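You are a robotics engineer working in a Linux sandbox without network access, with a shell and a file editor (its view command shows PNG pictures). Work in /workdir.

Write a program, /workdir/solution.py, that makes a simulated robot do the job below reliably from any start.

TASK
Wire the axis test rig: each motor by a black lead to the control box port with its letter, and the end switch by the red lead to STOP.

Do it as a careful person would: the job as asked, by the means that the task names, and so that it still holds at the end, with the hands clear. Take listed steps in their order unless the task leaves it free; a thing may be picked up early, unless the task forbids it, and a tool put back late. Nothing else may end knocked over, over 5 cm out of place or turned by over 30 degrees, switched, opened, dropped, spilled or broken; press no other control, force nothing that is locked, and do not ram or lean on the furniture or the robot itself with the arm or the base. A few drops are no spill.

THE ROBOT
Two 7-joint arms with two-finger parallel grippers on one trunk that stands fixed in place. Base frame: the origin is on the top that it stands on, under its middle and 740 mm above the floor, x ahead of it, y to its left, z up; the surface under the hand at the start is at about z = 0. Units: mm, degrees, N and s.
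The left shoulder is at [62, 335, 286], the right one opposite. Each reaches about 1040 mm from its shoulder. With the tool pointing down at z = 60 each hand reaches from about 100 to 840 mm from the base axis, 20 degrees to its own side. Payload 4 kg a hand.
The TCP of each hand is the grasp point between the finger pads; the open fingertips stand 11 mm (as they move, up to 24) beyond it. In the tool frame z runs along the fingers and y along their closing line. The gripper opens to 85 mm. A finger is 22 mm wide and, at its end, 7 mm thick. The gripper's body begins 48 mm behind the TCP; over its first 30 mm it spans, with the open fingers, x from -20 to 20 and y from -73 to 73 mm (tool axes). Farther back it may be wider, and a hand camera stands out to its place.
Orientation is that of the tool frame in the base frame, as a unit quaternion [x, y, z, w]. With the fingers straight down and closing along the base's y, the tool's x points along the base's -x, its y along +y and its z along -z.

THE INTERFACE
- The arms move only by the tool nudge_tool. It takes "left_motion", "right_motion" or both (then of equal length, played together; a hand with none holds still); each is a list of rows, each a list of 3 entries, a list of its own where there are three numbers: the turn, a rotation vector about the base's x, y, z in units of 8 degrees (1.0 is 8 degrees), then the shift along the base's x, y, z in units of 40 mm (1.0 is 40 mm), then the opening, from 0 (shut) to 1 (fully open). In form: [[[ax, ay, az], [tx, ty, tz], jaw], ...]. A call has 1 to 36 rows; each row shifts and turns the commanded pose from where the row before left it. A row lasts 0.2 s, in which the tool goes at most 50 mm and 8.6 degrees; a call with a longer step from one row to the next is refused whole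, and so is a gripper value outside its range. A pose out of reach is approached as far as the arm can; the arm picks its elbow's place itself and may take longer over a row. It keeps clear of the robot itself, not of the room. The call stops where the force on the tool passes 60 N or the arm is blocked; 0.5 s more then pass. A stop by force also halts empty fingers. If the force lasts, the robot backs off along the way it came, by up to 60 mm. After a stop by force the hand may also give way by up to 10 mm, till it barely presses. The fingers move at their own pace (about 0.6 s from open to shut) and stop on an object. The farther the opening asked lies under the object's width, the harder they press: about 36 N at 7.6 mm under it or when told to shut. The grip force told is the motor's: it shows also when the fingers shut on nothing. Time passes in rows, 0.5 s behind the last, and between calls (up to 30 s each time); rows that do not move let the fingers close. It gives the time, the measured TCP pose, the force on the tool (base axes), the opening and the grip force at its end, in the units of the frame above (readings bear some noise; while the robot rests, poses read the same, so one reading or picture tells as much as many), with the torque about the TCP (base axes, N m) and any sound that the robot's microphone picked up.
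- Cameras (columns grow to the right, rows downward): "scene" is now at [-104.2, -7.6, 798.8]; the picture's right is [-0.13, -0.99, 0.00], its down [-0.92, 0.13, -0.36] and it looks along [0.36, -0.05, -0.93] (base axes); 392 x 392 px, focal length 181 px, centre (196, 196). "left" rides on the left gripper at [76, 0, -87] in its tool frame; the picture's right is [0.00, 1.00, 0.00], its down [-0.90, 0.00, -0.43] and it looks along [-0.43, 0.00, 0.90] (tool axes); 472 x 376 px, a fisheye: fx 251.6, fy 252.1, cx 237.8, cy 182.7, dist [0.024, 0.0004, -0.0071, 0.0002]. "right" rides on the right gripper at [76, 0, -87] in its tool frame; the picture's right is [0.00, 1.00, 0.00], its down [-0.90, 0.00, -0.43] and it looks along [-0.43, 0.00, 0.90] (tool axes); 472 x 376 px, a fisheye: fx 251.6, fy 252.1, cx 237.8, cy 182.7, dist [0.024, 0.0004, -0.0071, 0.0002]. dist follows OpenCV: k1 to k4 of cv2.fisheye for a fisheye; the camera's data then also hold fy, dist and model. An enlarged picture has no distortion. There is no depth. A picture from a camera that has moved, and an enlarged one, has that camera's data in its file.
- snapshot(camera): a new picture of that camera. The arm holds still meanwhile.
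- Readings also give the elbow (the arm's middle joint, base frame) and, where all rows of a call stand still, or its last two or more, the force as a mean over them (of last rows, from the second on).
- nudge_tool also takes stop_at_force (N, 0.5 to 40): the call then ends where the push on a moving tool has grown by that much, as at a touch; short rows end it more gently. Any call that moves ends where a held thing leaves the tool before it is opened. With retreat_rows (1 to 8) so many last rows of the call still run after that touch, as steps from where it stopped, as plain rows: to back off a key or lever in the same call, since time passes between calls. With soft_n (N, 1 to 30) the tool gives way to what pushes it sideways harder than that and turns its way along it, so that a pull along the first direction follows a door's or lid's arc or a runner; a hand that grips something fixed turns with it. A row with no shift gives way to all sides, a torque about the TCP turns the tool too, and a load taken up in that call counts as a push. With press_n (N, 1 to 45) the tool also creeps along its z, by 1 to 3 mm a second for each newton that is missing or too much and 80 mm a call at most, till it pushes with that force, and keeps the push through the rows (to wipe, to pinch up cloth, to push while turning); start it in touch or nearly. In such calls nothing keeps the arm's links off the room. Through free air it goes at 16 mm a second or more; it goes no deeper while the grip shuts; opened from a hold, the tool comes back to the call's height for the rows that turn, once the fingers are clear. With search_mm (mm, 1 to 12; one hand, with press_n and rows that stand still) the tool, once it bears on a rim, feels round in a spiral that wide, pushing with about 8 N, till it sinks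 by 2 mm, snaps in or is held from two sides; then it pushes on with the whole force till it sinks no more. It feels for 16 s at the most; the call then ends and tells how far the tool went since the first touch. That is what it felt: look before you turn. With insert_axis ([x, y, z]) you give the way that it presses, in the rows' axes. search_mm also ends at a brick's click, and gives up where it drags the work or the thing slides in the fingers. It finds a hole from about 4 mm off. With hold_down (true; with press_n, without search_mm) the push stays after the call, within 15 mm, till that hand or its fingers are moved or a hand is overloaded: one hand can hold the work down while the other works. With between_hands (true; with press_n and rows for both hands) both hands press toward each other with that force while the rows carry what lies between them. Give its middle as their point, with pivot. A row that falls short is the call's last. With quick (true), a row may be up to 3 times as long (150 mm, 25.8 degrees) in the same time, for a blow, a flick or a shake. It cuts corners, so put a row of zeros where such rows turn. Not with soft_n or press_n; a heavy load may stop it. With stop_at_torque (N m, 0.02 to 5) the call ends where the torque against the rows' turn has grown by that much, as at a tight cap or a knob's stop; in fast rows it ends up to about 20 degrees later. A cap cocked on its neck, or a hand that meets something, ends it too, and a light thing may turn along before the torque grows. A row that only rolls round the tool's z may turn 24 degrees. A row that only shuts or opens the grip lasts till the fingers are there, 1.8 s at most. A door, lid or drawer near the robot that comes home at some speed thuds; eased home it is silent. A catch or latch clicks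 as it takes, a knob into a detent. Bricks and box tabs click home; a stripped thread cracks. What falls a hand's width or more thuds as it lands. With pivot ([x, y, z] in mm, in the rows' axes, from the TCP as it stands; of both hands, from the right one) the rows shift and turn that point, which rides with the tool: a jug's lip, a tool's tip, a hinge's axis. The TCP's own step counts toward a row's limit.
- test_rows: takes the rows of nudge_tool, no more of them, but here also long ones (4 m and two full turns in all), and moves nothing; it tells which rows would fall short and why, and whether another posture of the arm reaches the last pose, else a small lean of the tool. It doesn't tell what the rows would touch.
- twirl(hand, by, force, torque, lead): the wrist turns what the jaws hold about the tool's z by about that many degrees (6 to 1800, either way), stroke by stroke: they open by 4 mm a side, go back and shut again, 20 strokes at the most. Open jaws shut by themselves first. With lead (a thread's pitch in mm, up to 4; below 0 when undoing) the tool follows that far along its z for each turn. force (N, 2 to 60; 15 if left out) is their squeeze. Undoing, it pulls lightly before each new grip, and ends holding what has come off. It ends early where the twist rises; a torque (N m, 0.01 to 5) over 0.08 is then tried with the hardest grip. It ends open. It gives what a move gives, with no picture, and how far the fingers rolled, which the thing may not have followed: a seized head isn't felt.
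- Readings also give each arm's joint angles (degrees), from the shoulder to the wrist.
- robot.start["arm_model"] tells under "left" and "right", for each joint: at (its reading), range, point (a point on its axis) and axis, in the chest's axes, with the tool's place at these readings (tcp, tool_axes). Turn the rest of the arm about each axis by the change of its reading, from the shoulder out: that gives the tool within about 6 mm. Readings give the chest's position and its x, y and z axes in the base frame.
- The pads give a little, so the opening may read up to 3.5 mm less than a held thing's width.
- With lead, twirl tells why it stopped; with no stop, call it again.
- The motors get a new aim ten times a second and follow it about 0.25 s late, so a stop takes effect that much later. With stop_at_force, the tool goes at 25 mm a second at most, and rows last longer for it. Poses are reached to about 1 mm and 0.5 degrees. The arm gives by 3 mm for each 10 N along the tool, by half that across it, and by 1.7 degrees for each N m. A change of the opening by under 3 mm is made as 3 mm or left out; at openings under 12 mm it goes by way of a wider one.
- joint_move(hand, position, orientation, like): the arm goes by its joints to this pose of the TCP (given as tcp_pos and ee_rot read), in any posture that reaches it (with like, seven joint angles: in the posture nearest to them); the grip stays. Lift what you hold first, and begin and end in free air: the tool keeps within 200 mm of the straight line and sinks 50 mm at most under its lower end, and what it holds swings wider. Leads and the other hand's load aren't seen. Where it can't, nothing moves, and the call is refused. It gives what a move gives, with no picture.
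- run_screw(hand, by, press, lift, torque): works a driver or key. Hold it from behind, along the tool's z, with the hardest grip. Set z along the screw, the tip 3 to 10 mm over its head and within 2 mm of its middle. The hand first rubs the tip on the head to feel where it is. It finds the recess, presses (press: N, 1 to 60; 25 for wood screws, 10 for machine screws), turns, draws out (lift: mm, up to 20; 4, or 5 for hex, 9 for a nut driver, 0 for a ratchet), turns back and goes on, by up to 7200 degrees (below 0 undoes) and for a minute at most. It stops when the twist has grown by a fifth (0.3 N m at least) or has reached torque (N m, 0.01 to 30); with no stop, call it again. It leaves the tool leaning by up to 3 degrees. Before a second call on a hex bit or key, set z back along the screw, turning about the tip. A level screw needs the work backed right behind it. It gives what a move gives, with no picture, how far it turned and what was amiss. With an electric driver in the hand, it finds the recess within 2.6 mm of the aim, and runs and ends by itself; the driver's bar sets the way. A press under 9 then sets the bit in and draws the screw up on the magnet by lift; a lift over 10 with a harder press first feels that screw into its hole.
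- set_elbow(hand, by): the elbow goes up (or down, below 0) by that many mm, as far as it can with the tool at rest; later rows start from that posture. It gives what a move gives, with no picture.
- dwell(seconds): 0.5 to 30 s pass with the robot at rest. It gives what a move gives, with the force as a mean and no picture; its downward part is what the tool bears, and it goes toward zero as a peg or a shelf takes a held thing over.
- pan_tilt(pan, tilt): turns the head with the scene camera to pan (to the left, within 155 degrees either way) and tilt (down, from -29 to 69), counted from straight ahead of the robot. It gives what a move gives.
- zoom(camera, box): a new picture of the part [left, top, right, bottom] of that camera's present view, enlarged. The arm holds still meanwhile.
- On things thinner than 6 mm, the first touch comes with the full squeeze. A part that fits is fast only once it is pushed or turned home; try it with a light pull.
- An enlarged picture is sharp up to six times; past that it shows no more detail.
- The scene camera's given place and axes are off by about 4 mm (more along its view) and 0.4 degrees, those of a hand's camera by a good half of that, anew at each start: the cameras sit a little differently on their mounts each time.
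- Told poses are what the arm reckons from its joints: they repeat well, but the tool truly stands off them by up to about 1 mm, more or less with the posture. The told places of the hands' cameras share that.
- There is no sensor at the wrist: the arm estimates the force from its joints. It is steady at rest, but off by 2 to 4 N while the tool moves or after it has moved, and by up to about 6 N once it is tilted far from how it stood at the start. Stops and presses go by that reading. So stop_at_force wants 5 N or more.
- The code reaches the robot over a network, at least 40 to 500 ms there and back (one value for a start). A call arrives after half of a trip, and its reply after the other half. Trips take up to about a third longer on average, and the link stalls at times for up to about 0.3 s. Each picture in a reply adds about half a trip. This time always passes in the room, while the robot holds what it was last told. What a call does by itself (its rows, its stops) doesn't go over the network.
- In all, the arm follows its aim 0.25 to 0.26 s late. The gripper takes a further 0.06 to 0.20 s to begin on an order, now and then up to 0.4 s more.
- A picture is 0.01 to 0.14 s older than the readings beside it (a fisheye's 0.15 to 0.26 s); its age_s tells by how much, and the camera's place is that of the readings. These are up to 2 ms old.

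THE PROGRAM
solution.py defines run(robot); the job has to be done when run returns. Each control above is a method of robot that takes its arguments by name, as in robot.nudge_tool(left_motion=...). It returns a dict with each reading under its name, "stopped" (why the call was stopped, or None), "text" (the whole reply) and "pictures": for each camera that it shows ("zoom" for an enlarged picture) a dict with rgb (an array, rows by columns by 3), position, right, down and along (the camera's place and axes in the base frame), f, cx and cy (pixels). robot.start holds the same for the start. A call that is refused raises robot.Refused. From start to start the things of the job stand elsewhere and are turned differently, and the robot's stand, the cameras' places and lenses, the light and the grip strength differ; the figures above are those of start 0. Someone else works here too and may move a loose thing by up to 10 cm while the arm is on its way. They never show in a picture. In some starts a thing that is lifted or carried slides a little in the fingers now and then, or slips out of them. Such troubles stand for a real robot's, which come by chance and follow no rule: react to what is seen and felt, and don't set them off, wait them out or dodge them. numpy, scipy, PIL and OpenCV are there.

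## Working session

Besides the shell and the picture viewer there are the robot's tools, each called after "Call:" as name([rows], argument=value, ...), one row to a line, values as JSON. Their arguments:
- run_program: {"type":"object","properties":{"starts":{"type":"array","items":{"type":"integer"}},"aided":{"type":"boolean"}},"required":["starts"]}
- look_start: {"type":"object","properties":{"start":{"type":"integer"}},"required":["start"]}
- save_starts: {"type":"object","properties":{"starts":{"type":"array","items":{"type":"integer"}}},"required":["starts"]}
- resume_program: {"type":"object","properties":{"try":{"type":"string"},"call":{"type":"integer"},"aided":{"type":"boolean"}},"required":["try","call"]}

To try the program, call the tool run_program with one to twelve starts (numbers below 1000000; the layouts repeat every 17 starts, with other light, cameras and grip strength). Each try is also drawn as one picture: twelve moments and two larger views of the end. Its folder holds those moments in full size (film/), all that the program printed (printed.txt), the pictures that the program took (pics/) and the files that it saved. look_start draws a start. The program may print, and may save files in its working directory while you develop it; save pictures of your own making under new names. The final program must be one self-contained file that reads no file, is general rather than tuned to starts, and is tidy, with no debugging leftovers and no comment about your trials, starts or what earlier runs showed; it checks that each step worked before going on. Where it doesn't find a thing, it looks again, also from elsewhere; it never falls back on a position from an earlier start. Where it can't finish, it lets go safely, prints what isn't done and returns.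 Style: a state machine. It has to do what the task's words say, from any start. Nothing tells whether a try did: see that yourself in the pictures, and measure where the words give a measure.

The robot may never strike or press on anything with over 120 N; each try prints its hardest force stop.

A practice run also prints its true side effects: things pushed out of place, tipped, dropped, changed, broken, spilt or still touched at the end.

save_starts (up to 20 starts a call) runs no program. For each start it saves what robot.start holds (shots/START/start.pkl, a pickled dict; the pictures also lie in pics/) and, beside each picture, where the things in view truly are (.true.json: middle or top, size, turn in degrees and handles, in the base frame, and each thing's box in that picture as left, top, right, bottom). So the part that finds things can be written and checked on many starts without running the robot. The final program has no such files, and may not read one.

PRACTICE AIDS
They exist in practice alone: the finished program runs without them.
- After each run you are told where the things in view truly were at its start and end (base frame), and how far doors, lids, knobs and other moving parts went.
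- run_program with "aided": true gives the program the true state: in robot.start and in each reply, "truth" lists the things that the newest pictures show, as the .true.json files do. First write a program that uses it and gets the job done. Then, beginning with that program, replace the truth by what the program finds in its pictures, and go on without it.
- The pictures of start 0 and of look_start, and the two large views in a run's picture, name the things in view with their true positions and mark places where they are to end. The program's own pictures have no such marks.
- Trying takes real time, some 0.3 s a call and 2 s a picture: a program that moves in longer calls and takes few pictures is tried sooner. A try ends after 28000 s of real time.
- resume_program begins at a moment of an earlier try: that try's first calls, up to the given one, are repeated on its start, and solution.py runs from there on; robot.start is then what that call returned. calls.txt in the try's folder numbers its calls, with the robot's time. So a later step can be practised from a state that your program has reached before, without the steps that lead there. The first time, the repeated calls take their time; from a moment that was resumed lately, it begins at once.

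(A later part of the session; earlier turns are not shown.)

```bash
cd /workdir; cat src/55_plug.py src/57_held.py
```

```text
# ---------------------------------------------------------------- plugs
# A plug's frame lies in the front face of its body; z points to the tip and y along the wide side.

BODY, TONGUE, BOOT = 20.0, 8.0, 9.0  # lengths
THICK = 11.0
WIDE = {"white": 16.0, "red": 13.0}
CORD_COLOUR = {"white": "black", "red": "red"}


@dataclass(eq=False)
class Plug:
    colour: str
    pose: np.ndarray
    score: float = 0.0

    @property
    def middle(self):
        return apply(self.pose, (0, 0, -BODY / 2))

    def lies_like(self, other):
        return norm(self.middle - other.middle) < 9 and abs(self.pose[:3, 2] @ other.pose[:3, 2]) > 0.85


def find_plugs(view, colour, least=0.35):
    """The plugs in a view of the table, the surest first: patches of their shape with a boot and a cord."""
    cells = int(24 / view.pitch)
    x, y = np.meshgrid(*[np.arange(-cells, cells + 1) * view.pitch] * 2)
    solid = cv2.morphologyEx(view.marks[colour], cv2.MORPH_OPEN, disc(6.5 / view.pitch))
    best, yaws = np.zeros((2,) + view.seen.shape, np.float32)
    for yaw in range(0, 360, 10):
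        c, s, _ = heading(yaw)
        along, across = x * c + y * s - BODY / 2, np.abs(y * c - x * s)
        inside = (along > 1 - BODY) & (along < TONGUE - 2) & (across < np.where(along < 0, 5.5, 3))
        around = (along > -BODY - 7) & (along < TONGUE + 6) & (across < 15) & (
            (across > 11) | (along > TONGUE + 3) | (along < -BODY - 3))
        boot = (along > -BODY - BOOT) & (along < -BODY - 3) & (across < 2.5)
        score = cv2.filter2D((solid + view.marks[colour]) / 2, -1, inside / inside.sum() - around / around.sum())
        score *= 0.4 + 0.6 * cv2.filter2D(view.marks["black"], -1, boot / boot.sum())
        yaws[score > best] = yaw
        best = np.maximum(best, score)
    cord = cv2.dilate(view.marks[CORD_COLOUR[colour]], disc(3 / view.pitch))
    fan = np.array([[0, np.sin(a), -np.cos(a)] for a in np.radians(np.arange(-60, 61, 10))])
    trails = fan[:, None] * np.arange(3, 25, 2)[:, None] - [0, 0, BODY + BOOT]
    found = []
    for cell in peaks(best, 13 / view.pitch, least):
        T = pose(view.points[cell], heading(yaws[cell]), UP) @ step((0, 0, BODY / 2))
        found.append(Plug(colour, T, best[cell] * (0.5 + 0.5 * view.at(cord, apply(T, trails)).mean(1).max())))
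    return sorted(found, key=lambda plug: -plug.score)


def plug_boxes(colour):
    """Body, tongue and boot: middle, half size and the radius of their edges."""
    wide = WIDE[colour]
    return [(np.array(middle), np.array(half), radius) for middle, half, radius in (
        ((0, 0, -BODY / 2), (THICK / 2, wide / 2, BODY / 2), 1.2),
        ((0, 0, TONGUE / 2), (2.5, wide / 2 - 2, TONGUE / 2), 0.8),
        ((0, 0, -BODY - BOOT / 2), (3.5, 3.5, BOOT / 2), 0))]


def outline(picture, T, colour):
    """Points on the outline that a plug at pose T has in a picture, and their outward normals."""
    boxes = plug_boxes(colour)
    eye = apply(inv(T), picture.eye)
    points, normals = [], []
    for middle, half, radius in boxes[:2]:
        for axis, corner in itertools.product(range(3), itertools.product((-1, 1), repeat=2)):
            along, out = np.eye(3)[axis], np.insert(corner, axis, 0)
            edge = middle + out * (half - radius)
            normal = unit(np.cross(along, edge - eye))
            normal *= np.sign(normal @ out)
            if (normal * out).min() < -1e-9:
                continue
            row = edge + radius * normal + np.linspace(-1, 1, int(1.5 * half[axis]))[:, None] * along * (half - 1.4)
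            beyond = eye + 2 * (row + 0.8 * normal - eye)
            row = row[~np.any([hidden_by(step(m), h - r / 2, eye, beyond) for m, h, r in boxes], axis=0)]
            points.append(row)
            normals.append(np.tile(normal, (len(row), 1)))
    points, normals = apply(T, np.concatenate(points)), np.concatenate(normals) @ T[:3, :3].T
    free = picture.sees(points + 1.5 * normals) & picture.sees(points - 1.5 * normals)
    return points[free], normals[free]


def plug_chance(picture, points, normals):
    """For each pixel, how much more its colour is found within an outline than round it."""
    bins = np.minimum(np.sqrt(picture.rgb / 255) * 40, 39).astype(np.uint8)
    counts = []
    for offsets in (-np.arange(0.6, 4, 0.4), np.arange(1, 8, 0.5)):
        spots = points[:, None] + offsets[:, None] * normals[:, None]
        colours = picture.sample(spots, bins)[picture.sees(spots)]
        count = np.histogramdd(colours, bins=40, range=[(0, 40)] * 3)[0]
        counts.append(ndimage.gaussian_filter(count, 0.8) / max(len(colours), 1) + 1e-7)
    chance = counts[0] / (counts[0] + counts[1] + 2e-6)
    return chance[bins[..., 0], bins[..., 1], bins[..., 2]].astype(np.float32)


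def edge_gaps(picture, chance, points, normals, reach):
    """How far out from each outline point the plug's colour ends, and whether it ends clearly."""
    offsets = np.linspace(-reach, reach, 41)
    spots = points[:, None] + offsets[:, None] * normals[:, None]
    total = np.cumsum((picture.sample(spots, chance) - 0.5) * picture.sees(spots), axis=1)
    return offsets[total.argmax(1)] + reach / 40, np.minimum(total.max(1), total.max(1) - total[:, -1]) > 1.5


def fit_plug(pictures, colour, guess, spread, reach=4.0):
    """Fits a plug's outline to pictures; the spread tells how far off the guess may be (mm and degrees).

    The pose holds for the first picture: each other one may be a little out of place, and any may show
    the outline a little swollen. The score is the share of the outline found in the worst picture."""
    count = len(pictures)
    stiff = np.r_[spread, 0.01, 0.01, 0.01, 0.2, [0.6, 0.6, 0.6, 0.2] * (count - 1)] ** -2.0
    state = np.zeros(6 + 4 * count)
    for k, reach in enumerate(np.geomspace(reach, 1.5, 9)):
        T = guess @ step(state[:3], state[3:6])
        slips = state[6:].reshape(count, 4)
        outlines = [outline(picture, moved(T, slip[:3]), colour) for picture, slip in zip(pictures, slips)]
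        if min(len(points) for points, _ in outlines) < 6:
            return Plug(colour, guess)
        if k % 3 == 0:
            chances = [plug_chance(picture, *line) for picture, line in zip(pictures, outlines)]
        rows, gaps, shares = [], [], []
        for j, (points, normals) in enumerate(outlines):
            gap, clear = edge_gaps(pictures[j], chances[j], points, normals, reach)
            gap -= slips[j, 3]
            row = np.zeros((len(gap), len(state)))
            row[:, :6] = np.c_[normals @ guess[:3, :3],
                               np.radians(np.cross(points - T[:3, 3], normals)) @ guess[:3, :3]]
            row[:, 6 + 4 * j:10 + 4 * j] = np.c_[normals, np.ones(len(gap))]
            rows.append(row[clear])
            gaps.append(gap[clear])
            shares.append(np.mean(clear & (np.abs(gap) < 0.6)))
        rows, gaps = np.concatenate(rows), np.concatenate(gaps)
        change = np.zeros(len(state))
        for _ in range(4):
            weighted = rows.T / (1 + ((rows @ change - gaps) / (reach / 4)) ** 2)
            change = np.linalg.solve(weighted @ rows + np.diag(stiff), weighted @ gaps - stiff * state)
        state += change
    return Plug(colour, guess @ step(state[:3], state[3:6]), min(shares))


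def set_down(plug, eye):
    """Moves a plug that nearly touches the table along the line of sight until it does."""
    lowest = min(apply(plug.pose, middle)[2] - np.abs(plug.pose[2, :3]) @ (half - radius) - radius
                 for middle, half, radius in plug_boxes(plug.colour)[:2])
    sight = plug.middle - eye
    return Plug(plug.colour, moved(plug.pose, -sight / sight[2] * lowest * (lowest < 6)), plug.score)


def spot_plug(picture, plug):
    """The plug as one close picture shows it, or None if it isn't about where it was."""
    view = TopView([picture], plug.middle, (60, 60), 0.8)
    near = [other for other in find_plugs(view, plug.colour, 0.15) if norm(other.middle - plug.middle) < 35]
    return max(near, key=lambda other: other.score - norm(other.middle - plug.middle) / 60, default=None)


def measure_plug(pictures, spotted):
    """The full pose of a lying plug from pictures of it and what each alone shows."""
    rays = [(picture.eye, unit(plug.middle - picture.eye)) for picture, plug in zip(pictures, spotted)]
    across = [np.eye(3) - np.outer(ray, ray) for _, ray in rays]
    middle = np.linalg.solve(sum(across) + 0.01 * np.eye(3),
                             sum(A @ eye for A, (eye, _) in zip(across, rays)) + 0.01 * spotted[0].middle)
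    level = pose(middle, sum(plug.pose[:3, 2] for plug in spotted), UP)
    best = Plug(spotted[0].colour, level)
    for pitch, roll in itertools.product((0, 30, -30), (0, 90, 45, -45)):
        guess = level @ step(turn=(0, pitch, 0)) @ step((0, 0, BODY / 2), (0, 0, roll))
        fit = fit_plug(pictures, best.colour, guess, (5, 5, 5, 20, 20, 20))
        best = max(best, fit, key=lambda plug: plug.score)
        if best.score > 0.85:
            break
    return set_down(best, pictures[0].eye)


# ---------------------------------------------------------------- a plug in the fingers
# A plug's grip frame is its own frame, rolled so that y lies along the fingers' closing line.

RIBS = (-10, -13, -16)  # along the body's wide faces
BOOT_RADIUS = 3.8


class HeldShape:
    """The edges of a plug between two fingers, in its grip frame, and how well pictures show them."""

    def __init__(self, colour, roll):
        self.tint = {"white": (0.3, 0.3, 0.4), "red": (1.4, -1, 0)}[colour]
        order = [1, 0, 2] if roll else [0, 1, 2]
        (x, y, _), (tx, ty, _), _ = (half[order] for _, half, _ in plug_boxes(colour))
        self.solids = [(step((0, 0, -BODY / 2)), np.array([x, y, BODY / 2]) - 0.3),
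                       (step((0, 0, TONGUE / 2 - 0.7)), np.array([tx, ty, TONGUE / 2 - 0.7]) - 0.1),
                       (step((0, 0, -BODY - BOOT / 2)), np.array([2.8, 2.8, BOOT / 2]))]
        # Each edge: its ends, the way out, its radius, its weight, and the side that has the plug's colour.
        edges = []
        for s in (-1, 1):
            for z, end in ((-1.2, 1), (1.2 - BODY, -1)):
                edges.append(((s * (x - 1.2), 1.5 - y, z), (s * (x - 1.2), y - 1.5, z), (s, 0, end), 1.2, 1, 1))
            edges += [((s * (tx - .8), 1 - ty, TONGUE), (s * (tx - .8), ty - 1, TONGUE), (s, 0, 1), 0, 1, 1),
                      ((s * tx, 1 - ty, 0), (s * tx, ty - 1, 0), (s, 0, 1), 0, 0.5, 0)]
            edges += [((s * x, -3.5, z), (s * x, 3.5, z), (s, 0, 0), 0, 0.7, 0) for z in RIBS if not roll]
            for t in (-1, 1):
                corner = s * (x - 1.2), t * (y - 1.4)
                edges += [((*corner, -2), (*corner, 2 - BODY), (s, t, 0), 1.2, 0.3, 1),
                          ((s * tx, t * ty, 1), (s * tx, t * ty, TONGUE - 2), (s, t, 0), 0, 0.3, 1)]
        rows = [[*point, *unit(np.subtract(b, a)), *out, *rest]
                for a, b, out, *rest in edges for point in np.linspace(a, b, 6)]
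        rows += [[BOOT_RADIUS * c, BOOT_RADIUS * s, -BODY, -s, c, 0, c, s, -1, 0, 1, -1]
                 for c, s, _ in map(heading, range(0, 360, 20))]
        self.lines = np.split(np.array(rows), [3, 6, 9, 10, 11], 1)
        self.face = np.array([[x, t * (y - 2), z] for z in (-2, -5, -8, -11.5, -14.5, -18) for t in (-1, 0, 1)])
        self.boot = np.array([[0, t, z] for t in (-1, 1) for z in (-26, -28)])

    def maps(self, picture, distance, blur):
        """Two images: how clearly an edge runs through each pixel, whatever its contrast (xx, xy and yy
        parts); and which way the plug's colour grows there (x and y), with that colour's strength."""
        mm = picture.f / distance
        logs = cv2.GaussianBlur(np.log(picture.rgb + 15), (0, 0), 0.17 * mm)
        tint = logs @ self.tint
        dy, dx = np.gradient(np.dstack([logs, tint, tint]) * mm, axis=(0, 1))
        edges = np.dstack([(dx * dx).mean(-1), (dx * dy).mean(-1), (dy * dy).mean(-1)])
        power = cv2.dilate(edges[..., :1] + edges[..., 2:], disc(1.4 * mm))[..., None] + 0.06 ** 2
        slope = np.dstack([dx[..., 3], dy[..., 3]]) * np.hypot(dx[..., 3:4], dy[..., 3:4])
        return [cv2.GaussianBlur(np.float32(image), (0, 0), blur * mm)
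                for image in (edges / power, np.dstack([slope / power, tint]))]

    def likeness(self, picture, maps, poses):
        """How well a picture shows the plug at each of many poses."""
        spots, along, out, radius, weight, side = self.lines
        eye = apply(inv(poses), picture.eye[None])
        normal = unit(np.cross(along, spots - eye))
        outward = (normal * out * np.where(side < 0, [1, 1, 0], 1)).sum(-1, keepdims=True)
        points = spots + radius * normal * np.clip(outward, -1, 1)
        points[..., 2:] += 0.5 * (norm(out, axis=1, keepdims=True) == 1) * np.sign(eye[..., 2:] - spots[:, 2:])
        hidden = np.any([hidden_by(*solid, eye, spots + (radius + 0.15) * out) for solid in self.solids], axis=0)
        world = apply(poses, points)
        across = picture.project(apply(poses, points + normal * np.sign(outward))) - picture.project(world)
        u, v = np.moveaxis(unit(across), -1, 0)
        (xx, xy, yy), (x, y, _) = (np.moveaxis(picture.sample(world, image), -1, 0) for image in maps)
        wrong = np.maximum((x * u + y * v) * side[:, 0], 0) * ((np.abs(outward) > 0.99) | (side < 0))[..., 0]
        found = 1.3 * (xx * u * u + 2 * xy * u * v + yy * v * v) - 0.3 * (xx + yy) - 0.5 * wrong
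        weight = weight[:, 0] * ~hidden
        face, boot = (picture.sample(apply(poses, points), maps[1])[..., 2] for points in (self.face, self.boot))
        contrast = ramp(face[:, -9:] - np.median(boot, axis=1, keepdims=True), 0.1, 0.5).mean(1)
        uneven = ramp(np.ptp(face, axis=1), 0.3, 0.9)
        return ((found - 0.05) * weight).sum(1) / (0.5 * weight.sum(1) + 25) + 0.4 * contrast - 0.15 * uneven


def fit_held(pictures, colour, roll, guess, spread):
    """The grip frame that best fits the pictures, within a spread (mm and degrees) round a guess, and its score.

    It holds for the first picture; each other one may be a little out of place."""
    shape = HeldShape(colour, roll)
    spread = np.r_[spread, [1.8] * 3 * (len(pictures) - 1)]

    def poses(changes):
        T = np.tile(np.eye(4), (changes.shape[1], 1, 1))
        T[:, :3, :3] = Rotation.from_rotvec(changes[3:6].T, degrees=True).as_matrix()
        T[:, :3, 3] = changes[:3].T
        each = np.repeat((guess @ T)[None], len(pictures), 0)
        each[1:, :, :3, 3] += np.swapaxes(changes[6:].reshape(-1, 3, len(T)), 1, 2)
        return each

    def scores(changes):
        return np.mean([shape.likeness(*view) for view in zip(pictures, maps, poses(changes))], axis=0)

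    best = np.zeros(len(spread))
    for blur, reach in ((0.5, spread), (0.15, np.minimum(spread, np.r_[1.5, 1.5, 1.5, 6, 6, 6, spread[6:] / 2]))):
        maps = [shape.maps(picture, norm(picture.eye - guess[:3, 3]), blur) for picture in pictures]
        best = optimize.differential_evolution(
            lambda changes: 0.02 * ((changes.T / spread) ** 2).sum(1) - scores(changes),
            np.c_[best - reach, best + reach], x0=best, popsize=250 // len(spread), maxiter=60, tol=0.002, seed=0,
            strategy="currenttobest1bin", recombination=0.9, mutation=(0.4, 0.9),
            vectorized=True, updating="deferred", polish=False).x
    return poses(best[:, None])[0, 0], scores(best[:, None])[0]


def hanging_marks(picture, other, colour, distance):
    """How much each pixel looks like a plug or a red cord that the other picture of the same view lacks."""
    mm = picture.f / distance
    own, then = (cv2.GaussianBlur(p.rgb, (0, 0), 0.8) for p in (picture, other))
    if colour == "red":
        marks = ramp(redness(own), 0.17, 0.35) * ramp(redness(own) - redness(then), 0.1, 0.25)
    else:
        blue = np.log(own[..., 2] + 8)
        gain = np.minimum(cv2.morphologyEx(blue, cv2.MORPH_TOPHAT, disc(30 * mm)), blue - np.log(then[..., 2] + 8))
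        marks = ramp(cv2.morphologyEx(gain, cv2.MORPH_OPEN, disc(5 * mm)), 0.1, 0.3)
    for ball, radius in zip(picture.balls, np.tile(RADII, 2)):
        along = (ball - picture.eye) @ picture.pose[:3, 2]
        size = picture.f * (radius + 10) * norm(ball - picture.eye) / max(along, 50) ** 2
        cv2.circle(marks, picture.project(ball).astype(int).tolist(), int(size), 0, -1)
    return cv2.blur(marks, (int(7 * mm) | 1,) * 2)


def measure_hang(pictures, points, colour):
    """How far the far end of a lead hangs below the point that it hangs from; 0 if it doesn't show.

    The two pictures are of one view, with the lead moved from the first point to the second between them."""
    depths = np.arange(40, 345, 4)
    found = []
    for picture, other, point in zip(pictures, pictures[::-1], points):
        marks = hanging_marks(picture, other, colour, norm(point - 150 * UP - picture.eye))
        across = unit(np.cross(point - picture.eye, UP))
        spots = point + np.arange(-80, 81, 3)[:, None] * across - depths[:, None, None] * UP
        seen = (picture.sample(spots, marks) * picture.sees(spots, 4)).max(1)
        found.append(depths[seen >= max(0.3, 0.7 * seen.max())].max(initial=0))
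    return np.mean(found) if min(found) else max(found)
```

```bash
cd /workdir; cat src/60_plan.py src/65_table.py
```

```text
# ---------------------------------------------------------------- planning
# A lying plug is picked up by its front, from above, by the giver. The taker then grips its rear
# from behind, so that it can push the plug straight down. A plug's grip frame is its own frame,
# rolled so that y lies along the fingers' closing line.

FINGERTIP = 23.5  # beyond the TCP, at the openings used for plugs
TAKEN = step((0, 0, -32))  # the taker's tool in the grip frame
BACKED = step((0, 0, -60))  # from there to where the taker begins
RETREAT = step((20, 0, -40))  # the giver's way out
HOVER = 30.0  # a plug's front face over its socket, before it goes in
HIGH = 410.0  # a lead that is held by one plug at this height hangs clear of everything
HANG = 265.0  # how far the other plug hangs below it
CRUMPLED = 185.0  # a lead that hangs less than this is pulled straight
TETHER = 240.0  # how far a plug may be carried from the seated one at its cord's other end


@dataclass
class Anchor:
    """Where the cord leaves a seated plug, and how far from there its other plug may go."""
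    point: np.ndarray
    reach: float


@dataclass
class Grip:
    """A plug in a hand."""
    hand: str
    colour: str
    frame: np.ndarray  # the grip frame in the tool frame
    roll: float  # 0 if the fingers press on the narrow sides, 90 if on the wide ones
    resting: np.ndarray  # a tool pose in which the plug would rest on the table

    @property
    def plug(self):
        return self.frame @ step(turn=(0, 0, self.roll))

    @property
    def width(self):
        return THICK if self.roll else WIDE[self.colour]


@dataclass
class Pick:
    """A way to pick a plug up."""
    worth: float
    hand: str
    plug: Plug
    grasp: np.ndarray
    posture: np.ndarray  # over the grasp
    by_front: bool


def lying_grip(hand, plug, tool):
    """The grip that a hand at that pose would have on a lying plug."""
    level = pose(plug.pose[:3, 3], plug.pose[:3, 2], -tool[:3, 2])
    return Grip(hand, plug.colour, inv(tool) @ level, 90 * (abs(plug.pose[:3, 1] @ level[:3, 0]) > 0.707), tool)


def opening_for(plug, tool):
    """How wide the fingers open to come down on a plug."""
    return np.abs(tool[:3, 1] @ plug.pose[:3, :3]) @ (THICK, WIDE[plug.colour], BODY) + 9


def grasps(plug, by_front, floor=1.3):
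    """Tool poses for picking a plug up, with the fingertips that high at least, and how good each is.

    Only a grasp by the front leaves room for the other hand; the others serve to lay the plug elsewhere.
    The fingers lean toward a pair of faces: shut across its edges, a plug would jam."""
    level = pose(plug.pose[:3, 3], plug.pose[:3, 2], UP)
    twist = (np.degrees(np.arctan2(*plug.pose[:3, 0] @ level[:3, 1::-1])) + 90) % 180 - 90
    twist -= 90 * np.sign(twist) * (abs(twist) > 38)
    level = level @ step(turn=(0, 0, np.clip(twist, -28, 28)))
    shapes = (itertools.product((0,), (0, -9, 9, -17, 17), (0, -8, 8)) if by_front else
              itertools.product((0, 180, -20, 160, 20, 200), (0, -15, 15, -30, 30, -45, 45), (0, -14, 14)))
    poses, worth = [], []
    for yaw, pitch, roll in shapes:
        T = (level @ pose((0, 0, -3 if by_front else -BODY / 2), (-1, 0, 0), (0, 0, 1))
             @ step(turn=(roll, pitch, 0)) @ step(turn=(0, 0, yaw)))
        T = T @ step((8 if by_front else 11 * T[2, 0], 0, -19.5))
        tips = [[x, side * (opening_for(plug, T) / 2 + 4), FINGERTIP] for x in (-10, 10) for side in (-1, 1)]
        short = max(0, floor - apply(T, tips)[:, 2].min())
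        poses.append(T @ step((0, 0, -short)))
        worth.append(-abs(pitch) / 40 - abs(roll) / 15 - 0.7 * (yaw % 180 > 0) - (short / 5) ** 2)
    return np.array(poses), np.array(worth)


def pick_path(grasp, anchor):
    """Down to a grasp and up again: high with a free lead, a little with one that is plugged in."""
    over = grasp @ step((0, 0, -70))
    return [over, grasp, over, moved(over, UP * (HIGH - over[2, 3] if anchor is None else 10))]


def meeting_poses(giver, anchor):
    """Grip frames at which a plug can change hands: it points aslant down, toward the giver's side."""
    if anchor is None:
        spots = [(x, y, HIGH) for x in (280, 400, 520) for y in (-160, 0, 160)]
    else:
        spots = [anchor.point + anchor.reach * (away * heading(a) + rise * UP)
                 for away, rise in ((0.3, 0.6), (0.58, 0.48)) for a in range(0, 360, 45)]
    return np.array([pose(spot, heading(SIDE[giver] * yaw) - UP * np.tan(np.radians(dip)), UP)
                     for spot in spots for yaw in range(0, 181, 30) for dip in (35, 55)])


def cord_worth(paths, frame, anchor):
    """Below 0 where the cord would wind round a finger, and far below where it would be pulled."""
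    if anchor is None:
        return np.zeros(len(paths))
    toward = anchor.point - apply(paths @ frame, [[0, 0, -BODY - BOOT]])[..., 0, :]
    span = norm(toward, axis=-1)
    local = (toward[..., None, :] @ paths[..., :3, :3])[..., 0, :]
    winding = np.abs(np.degrees(np.arctan2(local[..., 1], 25 - local[..., 0])))
    taut = span.max(1) > np.maximum(anchor.reach, span[:, 0] + 5)
    return -np.maximum(winding.max(1) - 60, 0) / 100 - 9 * taut


def carry_corners(start, hover, anchor, drop):
    """The taker's way to a socket. With a free lead it first goes to the drop, where the plug that hangs
    behind the fingers touches the table, and lays the cord out from there."""
    if anchor is None:
        over = moved(hover, drop + 45 * hover[:3, 0] - hover[:3, 3])
        return [start, moved(over, UP * (HIGH - drop[2])), over, moved(hover, 10 * UP), hover]
    away = norm((hover[:3, 3] - anchor.point)[:2])
    rise = np.sqrt(max(0, (anchor.reach - 25) ** 2 - away ** 2)) + anchor.point[2]
    return [start, moved(hover, UP * np.clip(rise - hover[2, 3], 25, 110)), hover]


def drop_worth(hover, drop):
    """A lead is laid out best when it hangs on the side of the fingers that is away from the socket."""
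    return 0 if drop is None else 0.25 * unit((hover[:3, 3] - drop)[:2]) @ hover[:2, 0]


def hover_poses(socket, plug):
    """The two tool poses that hold a plug, given in the tool frame, over a socket."""
    return np.array([socket @ pose(HOVER * UP, -UP, (way, 0, 0)) @ inv(plug) for way in (1, -1)])


class Planner:
    """Chooses grasps and handovers for a plug that is to go into a socket."""

    def __init__(self, mover, socket, anchor, drops):
        self.mover, self.socket, self.anchor, self.drops = mover, socket, anchor, drops
        self.known = {}

    def branches(self, hand, T):
        """The really different postures in which an arm can stand at a pose."""
        arm = self.mover.arms[hand]
        seeds = np.concatenate([self.mover.joints(hand), arm.seeds(T[None])[0]])
        q, miss = arm.solve(seeds, np.tile(T, (len(seeds), 1, 1)), 25)
        ease = self.mover.ease(hand, q, miss, self.mover.balls(OTHER[hand]))
        kept = []
        for k in np.argsort(oddness(q) - ease):
            if ease[k] > 0 and all(np.abs(q[k] - other).max() > 1 for other in kept):
                kept.append(q[k])
        return kept[:3]

    def best_of(self, hand, trials, count):
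        """Traces sets of paths, one to each meeting pose. Gives for each pose the best worth and trial,
        and the posture at the path's end."""
        best, which, last = np.full(count, -99.0), np.zeros(count, int), np.zeros((count, 7))
        for k, (q, paths, bonus) in enumerate(trials):
            end, ease = self.mover.trace(hand, np.tile(q, (count, 1)), paths)
            worth = ease + bonus - oddness(end)
            better = (ease > 0) & (worth > best)
            best[better], which[better], last[better] = worth[better], k, end[better]
        return best, which, last

    def carries(self, hand, start, plug):
        """The ways from a pose to the socket that a hand may take, each with its drop, the best first."""
        hovers = hover_poses(self.socket, plug)
        options = [(carry_corners(start, hover, self.anchor, drop), long_way, drop,
                    bonus + drop_worth(hover, drop) - 0.3 * long_way)
                   for hover in hovers for bonus, drop in self.drops for long_way in (False, True)]
        ways = np.array([sketch(corners, (12, 2, 2, 2), long_way) for corners, long_way, _, _ in options])
        paths = np.concatenate([ways, moved(ways[:, -1:], -HOVER * UP)], 1)
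        _, ease = self.mover.trace(hand, np.repeat(self.mover.joints(hand), len(paths), 0), paths)
        worth = ease + [bonus for *_, bonus in options] + cord_worth(ways, plug, self.anchor)
        return [(route(*options[k][:2]), options[k][2]) for k in np.argsort(-worth) if ease[k] > 0 and worth[k] > -5]

    def takings(self, taker, roll):
        """For each meeting pose: how well the taker gets from there to the socket, and its posture there."""
        if (taker, roll) not in self.known:
            starts = meeting_poses(OTHER[taker], self.anchor) @ TAKEN
            hovers = hover_poses(self.socket, inv(TAKEN) @ step(turn=(0, 0, roll)))
            seats = moved(hovers, -HOVER * UP)
            postures = [self.branches(taker, seat) for seat in seats]
            for bonus, drop in self.drops:
                trials = []
                for hover, seat, branches in zip(hovers, seats, postures):
                    ways = np.array([sketch(carry_corners(T, hover, self.anchor, drop), (9, 2, 2, 2)) for T in starts])
                    paths = np.concatenate([np.tile(seat, (len(ways), 1, 1, 1)), ways[:, ::-1],
                                            (starts @ BACKED)[:, None]], 1)
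                    worth = bonus + drop_worth(hover, drop) + cord_worth(ways, inv(TAKEN), self.anchor)
                    trials += [(q, paths, worth) for q in branches]
                worth, _, q = self.best_of(taker, trials, len(starts))
                self.known[taker, roll] = worth, q
                if np.mean(worth > -5) > 0.1:
                    break
        return self.known[taker, roll]

    def meetings(self, grip, postures, lead_in):
        """The handovers open to a giver that begins in one of these postures and first follows a path.

        Each is a worth, the giver's first posture, its way on from the path, and the taker's posture."""
        giver, taker = grip.hand, OTHER[grip.hand]
        goals = meeting_poses(giver, self.anchor) @ inv(grip.frame)
        taking, taker_q = self.takings(taker, grip.roll)
        goals, taker_q, taking = (values[taking > -5] for values in (goals, taker_q, taking))
        if not len(goals):
            return []
        trials = []
        for long_way in (False, True):
            ways = np.array([sketch([lead_in[-1], T], (12,), long_way) for T in goals])
            paths = np.concatenate([np.tile(lead_in, (len(ways), 1, 1, 1)), ways,
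                                    np.stack([goals @ RETREAT, goals], 1)], 1)
            trials += [(q, paths, cord_worth(ways, grip.frame, self.anchor) - 0.3 * long_way) for q in postures]
        giving, which, q = self.best_of(giver, trials, len(goals))
        apart = norm(self.mover.arms[giver].balls(q)[:, :, None] - self.mover.arms[taker].balls(taker_q)[:, None],
                     axis=-1) - RADII - RADII[:, None]
        over_things = np.max([box_distance(T, half + [0, 0, 500], goals[:, :3, 3]) < 20
                              for T, half in self.mover.things], axis=0)
        worth = np.where(apart.min((1, 2)) > 25, giving + taking - 0.4 * over_things, -99)
        return [(worth[k], trials[which[k]][0], route([lead_in[-1], goals[k]], which[k] >= len(postures)), taker_q[k])
                for k in np.argsort(-worth)[:12] if worth[k] > -5]

    def pick(self, hand, plug, by_front, tries):
        """The best way for a hand to pick a plug up, or None.

        After failed tries the grasp is varied, and every other time the fingers stay over the cords."""
        poses, bonus = grasps(plug, by_front, (1.3, 4.5)[tries % 2])
        bonus += 0.3 * min(tries, 4) * np.random.default_rng(tries).random(len(bonus))
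        paths = np.array([sketch(pick_path(T, self.anchor), (1, 1, 4)) for T in poses])
        begin, _, worth = self.mover.postures(hand, paths)
        for k in np.argsort(-worth - bonus + 99 * (worth <= 0))[:min(2, np.sum(worth > 0))]:
            if not by_front:
                return Pick(worth[k] + bonus[k], hand, plug, poses[k], begin[k], by_front)
            found = self.meetings(lying_grip(hand, plug, poses[k]), self.branches(hand, paths[k, 0]), paths[k])
            if found:
                return Pick(found[0][0] + bonus[k], hand, plug, poses[k], found[0][1], by_front)
        return None

# ---------------------------------------------------------------- the table

TILES = [np.array([x, y, 0.0]) for x in (30, 430) for y in (-400, 0, 400)]
SPOTS = grid(step((370, 0, 0)), 240, 320, 40).reshape(-1, 3)


class Table:
    """What lies on the table round the rig, and where there is room."""

    def __init__(self, pictures, rig, mover):
        self.view = view = TopView(pictures, TABLE_MIDDLE + 8 * UP, TABLE_HALF, 1.5, [rig.body])
        self.rig, self.mover = rig, mover
        ground = np.log(cv2.medianBlur(view.rgb.astype(np.uint8), 45) + 8.0)
        off_rig = box_distance(*rig.body, view.points)
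        mat = np.median(ground[(off_rig > 25) & (off_rig < 70) & view.seen], axis=0)
        small = np.abs(np.log(cv2.GaussianBlur(view.rgb, (0, 0), 1) + 8) - ground).max(-1) > 0.3
        foreign = (np.abs(ground - mat).max(-1) > 0.38) | ~view.seen
        self.litter = cv2.GaussianBlur(np.float32(small), (0, 0), 20 / view.pitch)
        self.margin = ndimage.distance_transform_edt(np.pad(~foreign, 1))[1:-1, 1:-1] * view.pitch

    def plugs(self, colour):
        return [plug for plug in find_plugs(self.view, colour) if plug.score > 0.45]

    def crowding(self, plug):
        """From 0 to 1: how much cord lies where the fingers would come down on a plug."""
        points = apply(plug.pose, list(itertools.product([0], (-21, -17, -13, 13, 17, 21), range(-20, 21, 3))))
        cords = np.maximum(self.view.marks["black"], self.view.marks["red"])
        return min(1, 6 * self.view.at(cords, points).mean())

    def room(self, points):
        """Up to 0 for free spots that hands can work at; the lower, the more crowded or cramped."""
        fixed = [box_distance(T, half, points + 30 * UP) - 90 for T, half in self.mover.post]
        fixed += [norm((points - arm.column[0])[..., :2], axis=-1) - 130 for arm in self.mover.arms.values()]
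        gap = np.minimum.reduce(fixed + [box_distance(*self.rig.body, points) - 25,
                                         self.view.at(self.margin, points)])
        return -np.maximum(50 - gap, 0) / 25 - 5 * self.view.at(self.litter, points)

    def drops(self, port, hang):
        """Where a hand might stand as the far plug of its lead touches the table, with worth, the best first."""
        options = list(itertools.product(range(-100, 101, 20), (0.62, 0.72, 0.82)))
        ways = np.array([step(turn=(0, 0, a))[:3, :3] @ port[:3, 1] for a, _ in options])
        spots = port[:3, 3] * [1, 1, 0] + ways * [[far * (hang + 25)] for _, far in options]
        worth = self.room(spots) + 0.5 * self.room(spots + 25 * ways) + 0.3 * self.room(spots - 40 * ways)
        worth -= [abs(a) / 250 + 1.5 * (1 - far) for a, far in options]
        picks = np.array([[grasps(Plug("white", pose(spot + 6 * UP, way, UP)), True)[0][0]]
                          for spot, way in zip(spots, ways)])
        eases = np.array([self.mover.postures(hand, picks)[2] for hand in HANDS])
        worth += (eases.max(0) - 3) + 0.1 * (eases.min(0) > 0)
        return [(worth[k] - worth.max(), spots[k] + (hang + 25) * UP) for k in np.argsort(-worth)[:5]]

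    def lay_corners(self, grip, start, anchor):
        """Ways to lay a held plug down with its lead behind it, and their worth."""
        resting = moved(grip.resting, -(grip.resting @ grip.frame)[:3, 3] * [1, 1, 0] + 1.5 * UP)
        ahead = unit(((resting @ grip.frame)[:3, 2] + 0.3 * resting[:3, 0]) * [1, 1, 0])
        turns = np.array([step(turn=(0, 0, a)) for a in range(0, 360, 30)])
        spots, turns = np.repeat(SPOTS, len(turns), 0), np.tile(turns, (len(SPOTS), 1, 1))
        ways = turns[:, :3, :3] @ ahead
        worth = self.room(spots) + self.room(spots + 60 * ways) / 2 - norm(spots - [400, 0, 0], axis=1) / 500
        if anchor is None:
            worth += sum(self.room(spots - back * ways) for back in (60, 120, 180)) / 3 + np.abs(ways[:, 1]) / 5
        else:
            away = (spots - anchor.point) * [1, 1, 0]
            worth += np.sum(unit(away) * ways, axis=1) - 99 * (norm(away, axis=1) > anchor.reach - 25)
        found = []
        for k in np.argsort(-worth)[:80]:
            down = moved(turns[k] @ resting, spots[k])
            over = moved(down, (HANG + 35) * UP - 170 * ways[k] if anchor is None else 130 * UP)
            above = moved(over, UP * max(0, start[2, 3] - over[2, 3]) * (anchor is None))
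            found.append((worth[k], [start, above, over, moved(down, 25 * UP), down]))
        return found

    def trail_corners(self, grip, start, hang):
        """Ways to trail a crumpled lead onto the table, with the hand leaning aside, and then to pull."""
        ways = np.array([heading(SIDE[grip.hand] * a) for a in range(50, 131, 20)])
        spots, ways = np.repeat(SPOTS, len(ways), 0), np.tile(ways, (len(SPOTS), 1))
        worth = sum(self.room(spots + along * ways) for along in (-50, 0, 50, 120))
        worth -= norm((spots - [420, 0, 0]) * [1, 0.6, 0], axis=1) / 300
        found = []
        for k in np.argsort(-worth)[:80]:
            low = pose(spots[k] + 90 * ways[k] + 40 * UP, ways[k] - UP, UP) @ inv(grip.frame)
            over = moved(low, max(hang - 30, 30) * UP - 100 * ways[k])
            found.append((worth[k], [start, moved(over, UP * (start - over)[2, 3]), over, low,
                                     moved(low, 260 * unit(ways[k] + 0.8 * UP))]))
        return found
```

```bash
cd /workdir; sed -n 1,290p src/70_job.py
```

```text
# ---------------------------------------------------------------- the job

MOST_SETBACKS = 10
PUSHES = (25, 35, 45)  # N, tried in turn until a plug snaps home
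ON_RIM = 6.7  # a lightly pressed plug that stands higher than this has not found its slot
# How far a plug may have shifted and turned in the fingers since it was last seen.
UNMOVED, NUDGED, SLID = (0.3, 0.3, 0.3, 0.5, 0.5, 0.5), (2.5, 1.5, 2.5, 3, 8, 3), (8, 2, 8, 4, 40, 8)


class Job:
    """The state machine: each state is a method that returns the next one."""

    def __init__(self, robot):
        self.robot = robot
        self.mover = Mover(robot)
        self.eyes = Eyes(robot, self.mover)
        self.rig = self.table = self.planner = None
        self.pairs = []  # ports with the sockets that they are to be wired to
        self.target = self.anchor = None  # the socket to fill, and where the lead's other end is seated
        self.loose = []  # the plugs of the target's colour that lie about
        self.strangers = []  # those that lay there before the lead in work was laid out
        self.landing = None  # where that lead's free plug was laid
        self.hang = HANG  # how far that plug hung below the other
        self.searched = self.straightened = False
        self.pick = self.grip = self.pulled = self.posture = self.seat = None
        self.phantoms = []  # what looked like a plug from afar but not from near
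        self.shunned = []  # places where picking went wrong, and with which hand
        self.misses = self.setbacks = self.stuck = 0
        self.chance = np.random.default_rng(0)

    def run(self):
        state = self.find_rig
        while state:
            dbg("STATE", state.__name__)
            try:
                state = state()
            except (Setback, self.robot.Refused) as why:
                print(f"{state.__name__}: {why}")
                self.setbacks += 1
                state = self.recover if self.setbacks <= MOST_SETBACKS else self.give_up
        undone = sum(not socket.filled for pair in self.pairs for socket in pair)
        print("All leads are wired." if self.pairs and not undone else
              f"Not done: {undone} plugs are not in their sockets." if self.pairs else
              "Not done: the rig and its letters could not be made out.")

    # -- looking

    def from_head(self):
        return [self.eyes.take("scene", tile, 240) for tile in TILES]

    def overview(self):
        for hand in HANDS:
            self.mover.park(hand)
        return self.from_head()

    def look_from(self, hand, target, radius, distance, yaw, lean):
        """A hand's picture of a place, from as near to that direction as the arm can get; or None."""
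        changes = np.array(list(itertools.product((0, 50), (0, -25, 25), (0, -15, 15), (0, -15, 15))))
        poses = np.array([view_pose(target, *(change + [distance, yaw, lean, 0])) for change in changes])
        try:
            self.mover.go_to_one(hand, poses[:, None], -np.abs(changes) @ (1 / np.array([200, 100, 50, 60])))
        except Setback:
            return None
        return self.eyes.take(hand, target, radius)

    def closer_overview(self):
        """Pictures of the table by the hands, which see behind what hides things from the head."""
        pictures = []
        for hand, spots in (("left", TILES[1:3] + TILES[5:]), ("right", TILES[:1] + TILES[3:5])):
            for spot in spots:
                spot = spot * [1, 0.7, 1] + [60, 0, 0]
                pictures.append(self.look_from(hand, spot, 260, 400, 50 * self.setbacks, 15))
            self.mover.park(hand)
        return [picture for picture in pictures if picture]

    def all_round(self, middle, distance, radius=150):
        """Pictures of a place by the head and by both hands."""
        pictures = [self.eyes.take("scene", middle, radius + 20)]
        for hand in HANDS:
            for yaw, lean in ((90, 20), (0, -5), (270, 20), (180, 0)):
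                pictures.append(self.look_from(hand, middle, radius, distance, yaw + 10 * self.setbacks, lean))
            self.mover.park(hand)
        return [picture for picture in pictures if picture]

    def find_rig(self):
        """Finds the rig, measures its sockets from all round and reads the letters."""
        for look in (self.overview, self.closer_overview):
            T, red_port = find_box(look())
            if T is not None:
                break
        else:
            raise Setback("the control box is not to be seen")
        rig = Rig(T, red_port)
        self.mover.things = [rig.body]
        pictures = self.all_round(apply(T, (0, 0, 55)), 330 if self.rig else 230)
        if self.rig:
            self.rig.pose = T
            self.rig.calibrate(pictures, {}, 12)
            return self.look_over
        if not (rig.calibrate(pictures, self.eyes.fixes, 18) and rig.find_parts(pictures)
                and rig.calibrate(pictures, self.eyes.fixes, 4)):
            raise Setback("the rig's sockets are not all to be seen")
        self.pairs = rig.pairs(pictures)
        if not self.pairs:
            raise Setback("the letters are not legible")
        self.rig = rig
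        dbg("RIG", rig.pose[:3, 3], [(a.spot, b.spot) for a, b in self.pairs], self.eyes.fixes)
        return self.survey

    def survey(self):
        """Makes sure that the rig stands where it stood."""
        pictures = self.overview()
        T, _ = find_box(pictures)
        dbg("BOX", T is not None and ((T - self.rig.pose)[:2, 3], turn_between(T, self.rig.pose)[2]))
        show([self.eyes.take("scene", apply(self.rig.pose, (0, 60, 50)), 230)])
        if T is not None and not self.rig.stands_at(T):
            return self.find_rig
        return self.look_over(pictures)

    def look_over(self, pictures=None):
        """Looks over the table and chooses the next socket."""
        pictures = pictures or self.overview()
        self.mover.things, self.stuck = [self.rig.body], 0
        self.table = Table(pictures, self.rig, self.mover)
        open_pairs = [pair for pair in self.pairs if not all(socket.filled for socket in pair)]
        if not open_pairs:
            return self.inspect
        pair = max(open_pairs, key=lambda pair: any(socket.filled for socket in pair))
        self.target, other = sorted(pair, key=lambda socket: socket.filled)
        socket = self.rig.at(self.target)
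        if other.filled:
            reach = max(min(TETHER, self.hang + 25), norm(self.target.spot - other.spot) + 20, 180)
            self.anchor, drops = Anchor(apply(self.rig.at(other), (BODY + BOOT + 10) * UP), reach), [(0, None)]
        else:
            self.anchor, drops = None, self.table.drops(socket, HANG)
        self.planner = Planner(self.mover, socket, self.anchor, drops)
        self.loose, self.searched = self.table.plugs(self.target.colour), False
        dbg("TARGET", self.target.spot, drops)
        return self.choose

    def search(self):
        """Looks for the plugs again, from close by."""
        pictures = self.closer_overview() if self.anchor is None else self.all_round(self.anchor.point, 330, 250)
        self.loose = Table(pictures, self.rig, self.mover).plugs(self.target.colour)
        self.searched = True
        return self.choose

    def inspect(self):
        """Looks whether every plug is still in its socket."""
        show(self.all_round(apply(self.rig.pose, (0, 0, 55)), 330))
        return None

    # -- picking

    def candidates(self):
        """The loose plugs that would do for the target."""
        dbg("PLUGS", [(p.middle[:2].round().tolist(), round(float(p.score), 2)) for p in self.loose])
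        plugs = [plug for plug in self.loose if plug.score > 0.8 or not any(map(plug.lies_like, self.phantoms))]
        if self.anchor is None:
            count = sum(socket.colour == self.target.colour and not socket.filled
                        for pair in self.pairs for socket in pair)
            return plugs[:count + 1]
        new = [plug for plug in plugs
               if norm(plug.middle - self.anchor.point) < 330 and not any(map(plug.lies_like, self.strangers))]
        return sorted(new, key=lambda plug: norm(plug.middle - self.landing) - 200 * plug.score)[:1]

    def tries(self, plug, hands=HANDS):
        """How often picking has gone wrong where this plug lies."""
        return sum(norm(plug.middle - place) < 20 and hand in hands for place, hand in self.shunned)

    def plan_pick(self, hand, plug, by_front, tries):
        """After several failures the plug is first laid elsewhere."""
        return None if by_front and tries % 5 > 2 else self.planner.pick(hand, plug, by_front, tries)

    def choose(self):
        """Chooses a plug, a hand and a grasp; a plug that shows less clearly has to wait."""
        plugs = self.candidates()
        for clear, by_front in itertools.product((True, False), repeat=2):
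            picks = [self.plan_pick(hand, set_down(plug, plug.middle + UP), by_front, self.tries(plug))
                     for plug in plugs if (plug.score - 0.04 * self.tries(plug) > 0.7) == clear for hand in HANDS]
            picks = [pick for pick in picks if pick]
            if picks:
                self.pick = max(picks, key=lambda pick: (
                    pick.worth + 4 * pick.plug.score - self.table.crowding(pick.plug)
                    - self.tries(pick.plug) - self.tries(pick.plug, [pick.hand]) / 2))
                dbg("PICK", self.pick.hand, self.pick.plug.middle, self.pick.worth, by_front)
                self.straightened = False
                return self.measure
        if not self.searched:
            return self.search
        raise Setback(f"no {self.target.colour} plug is to be had")

    def measure(self):
        """Looks at the chosen plug from two sides and plans the grasp anew."""
        mover, hand, plug = self.mover, self.pick.hand, self.pick.plug
        tries = self.tries(plug)
        self.shunned.append((plug.middle, hand))
        over = pick_path(self.pick.grasp, self.anchor)[0]
        mover.reach(hand, over, self.pick.posture)
        pictures = [self.eyes.take(hand, plug.middle, 60)]
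        shifts = np.array([100 * heading(a) + rise * UP for a in range(0, 360, 30) for rise in (20, 60)])
        sides = np.array([blend(over, moved(over, shift), 3) for shift in shifts])
        _, ease = mover.trace(hand, np.repeat(mover.joints(hand), len(sides), 0), sides)
        sight = unit((sides[:, -1] @ CAMERA_IN_TOOL)[:, :3, 3] - plug.middle)
        worth = np.minimum(ease, 0.4) + sight[:, 2] - 2 * sight @ unit(pictures[0].eye - plug.middle)
        worth += np.abs(shifts @ over[:3, 1]) / 500 - np.maximum(shifts @ over[:3, 0], 0) / 100
        worth += 0.3 * tries * self.chance.random(len(sides))
        worth -= 2 * (box_distance(*self.rig.body, sides[:, -1, :3, 3] * [1, 1, 0]) < 20)
        mover.attempt(hand, sides[np.argmax(worth + 9 * (ease > 0))])
        pictures.append(self.eyes.take(hand, plug.middle, 60))
        mover.follow(hand, [over])
        first = spot_plug(pictures[0], plug)
        second = first and spot_plug(pictures[1], first)
        if not second:
            show(pictures)
            self.phantoms.append(plug)
            raise Setback("the plug is not where it was seen")
        plug = measure_plug(pictures, [first, second])
        dbg("FIT lying", plug.score, plug.pose[:3].T.ravel()); show(pictures, plug)
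        if plug.score < 0.55:
            raise Setback("the plug's outline is unclear")
        self.pick = (self.pick.by_front and self.plan_pick(hand, plug, True, tries)
                     or self.plan_pick(hand, plug, False, tries))
        if not self.pick:
            raise Setback("the plug lies awkwardly for this hand")
        return self.pick_up

    def pick_up(self):
        mover, hand, plug = self.mover, self.pick.hand, self.pick.plug
        path = pick_path(self.pick.grasp, self.anchor)
        mover.reach(hand, path[0], self.pick.posture)
        if not mover.in_reach(hand, route(path)):
            raise Setback("the arm can't get down to the plug")
        pictures = [self.eyes.take(hand, plug.middle, 40)]
        fresh = fit_plug(pictures, plug.colour, plug.pose, (0.5, 3, 3, 1, 1, 1), 5)
        dbg("FIT again", fresh.score, fresh.middle - plug.middle)
        if fresh.score < 0.5:
            raise Setback("the plug has been moved")
        grasp = moved(self.pick.grasp, (fresh.middle - plug.middle) * [1, 1, 0])
        grip = lying_grip(hand, fresh, grasp)
        mover.set_jaw(hand, opening_for(fresh, grasp))
        mover.follow(hand, [grasp @ step((0, 0, -18))], 10, GUARD)
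        if not mover.attempt(hand, [grasp], 5, GUARD) and norm((mover.tool(hand) - grasp)[:3, 3]) > 2.5:
            raise Setback("the fingers came down on something")
        mover.set_jaw(hand, 0)
        if self.grip and mover.width(hand) > THICK - 2.5:
            return self.pull
        grip.roll = 90 * (mover.width(hand) < (WIDE[plug.colour] + THICK) / 2 + 0.3)
        if not -1.2 < mover.width(hand) - grip.width < (1.6 if self.pick.by_front else 5):
            raise Setback(f"the fingers closed to {mover.width(hand)} mm, not on the plug alone")
        self.grip = grip
        mover.follow(hand, path[2:], 25, GUARD)
        self.check_grip()
        return self.present if self.pick.by_front else self.lay_down

    def check_grip(self):
        if self.mover.width(self.grip.hand) < THICK - 2.5:
            self.grip = None
            raise Setback("the plug slipped out of the fingers")

    def lay_down(self):
        """Lays the held plug on a free part of the table."""
        mover, hand = self.mover, self.grip.hand
        corners = mover.best_way(hand, self.table.lay_corners(self.grip, mover.tool(hand), self.anchor), (12, 2, 3, 1),
                                 lambda paths: cord_worth(paths, self.grip.frame, self.anchor))
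        mover.follow(hand, route(corners[:-1]), 30, GUARD)
        mover.attempt(hand, corners[-1:], 5, 7)
        self.landing = (corners[-1] @ self.grip.frame)[:3, 3]
        self.grip = None
        self.let_go(hand)
        self.withdraw(hand)
        return self.survey

    def let_go(self, hand, way=step((0, 0, -60))):
        """Opens the fingers a little and draws them back."""
        mover = self.mover
        mover.set_jaw(hand, max(mover.width(hand), 28))
        ways = [way] + [step((x, y, -40)) for x in (0, 25, -20) for y in (0, -4, 4)]
        mover.attempt(hand, [mover.freest(hand, mover.tool(hand) @ np.array(ways))], 10, GUARD)

    # -- straightening

    def size_up(self):
        """Finds out how far the lead hangs down, by watching what moves along with the hand."""
        mover, grip = self.mover, self.grip
        tool = mover.tool(grip.hand)
        shifts = [length * heading(SIDE[grip.hand] * a) for length in (130, 90) for a in (90, -90, 60, -60, 120, -120)]
        aside = mover.freest(grip.hand, [moved(tool, shift) for shift in shifts])
```

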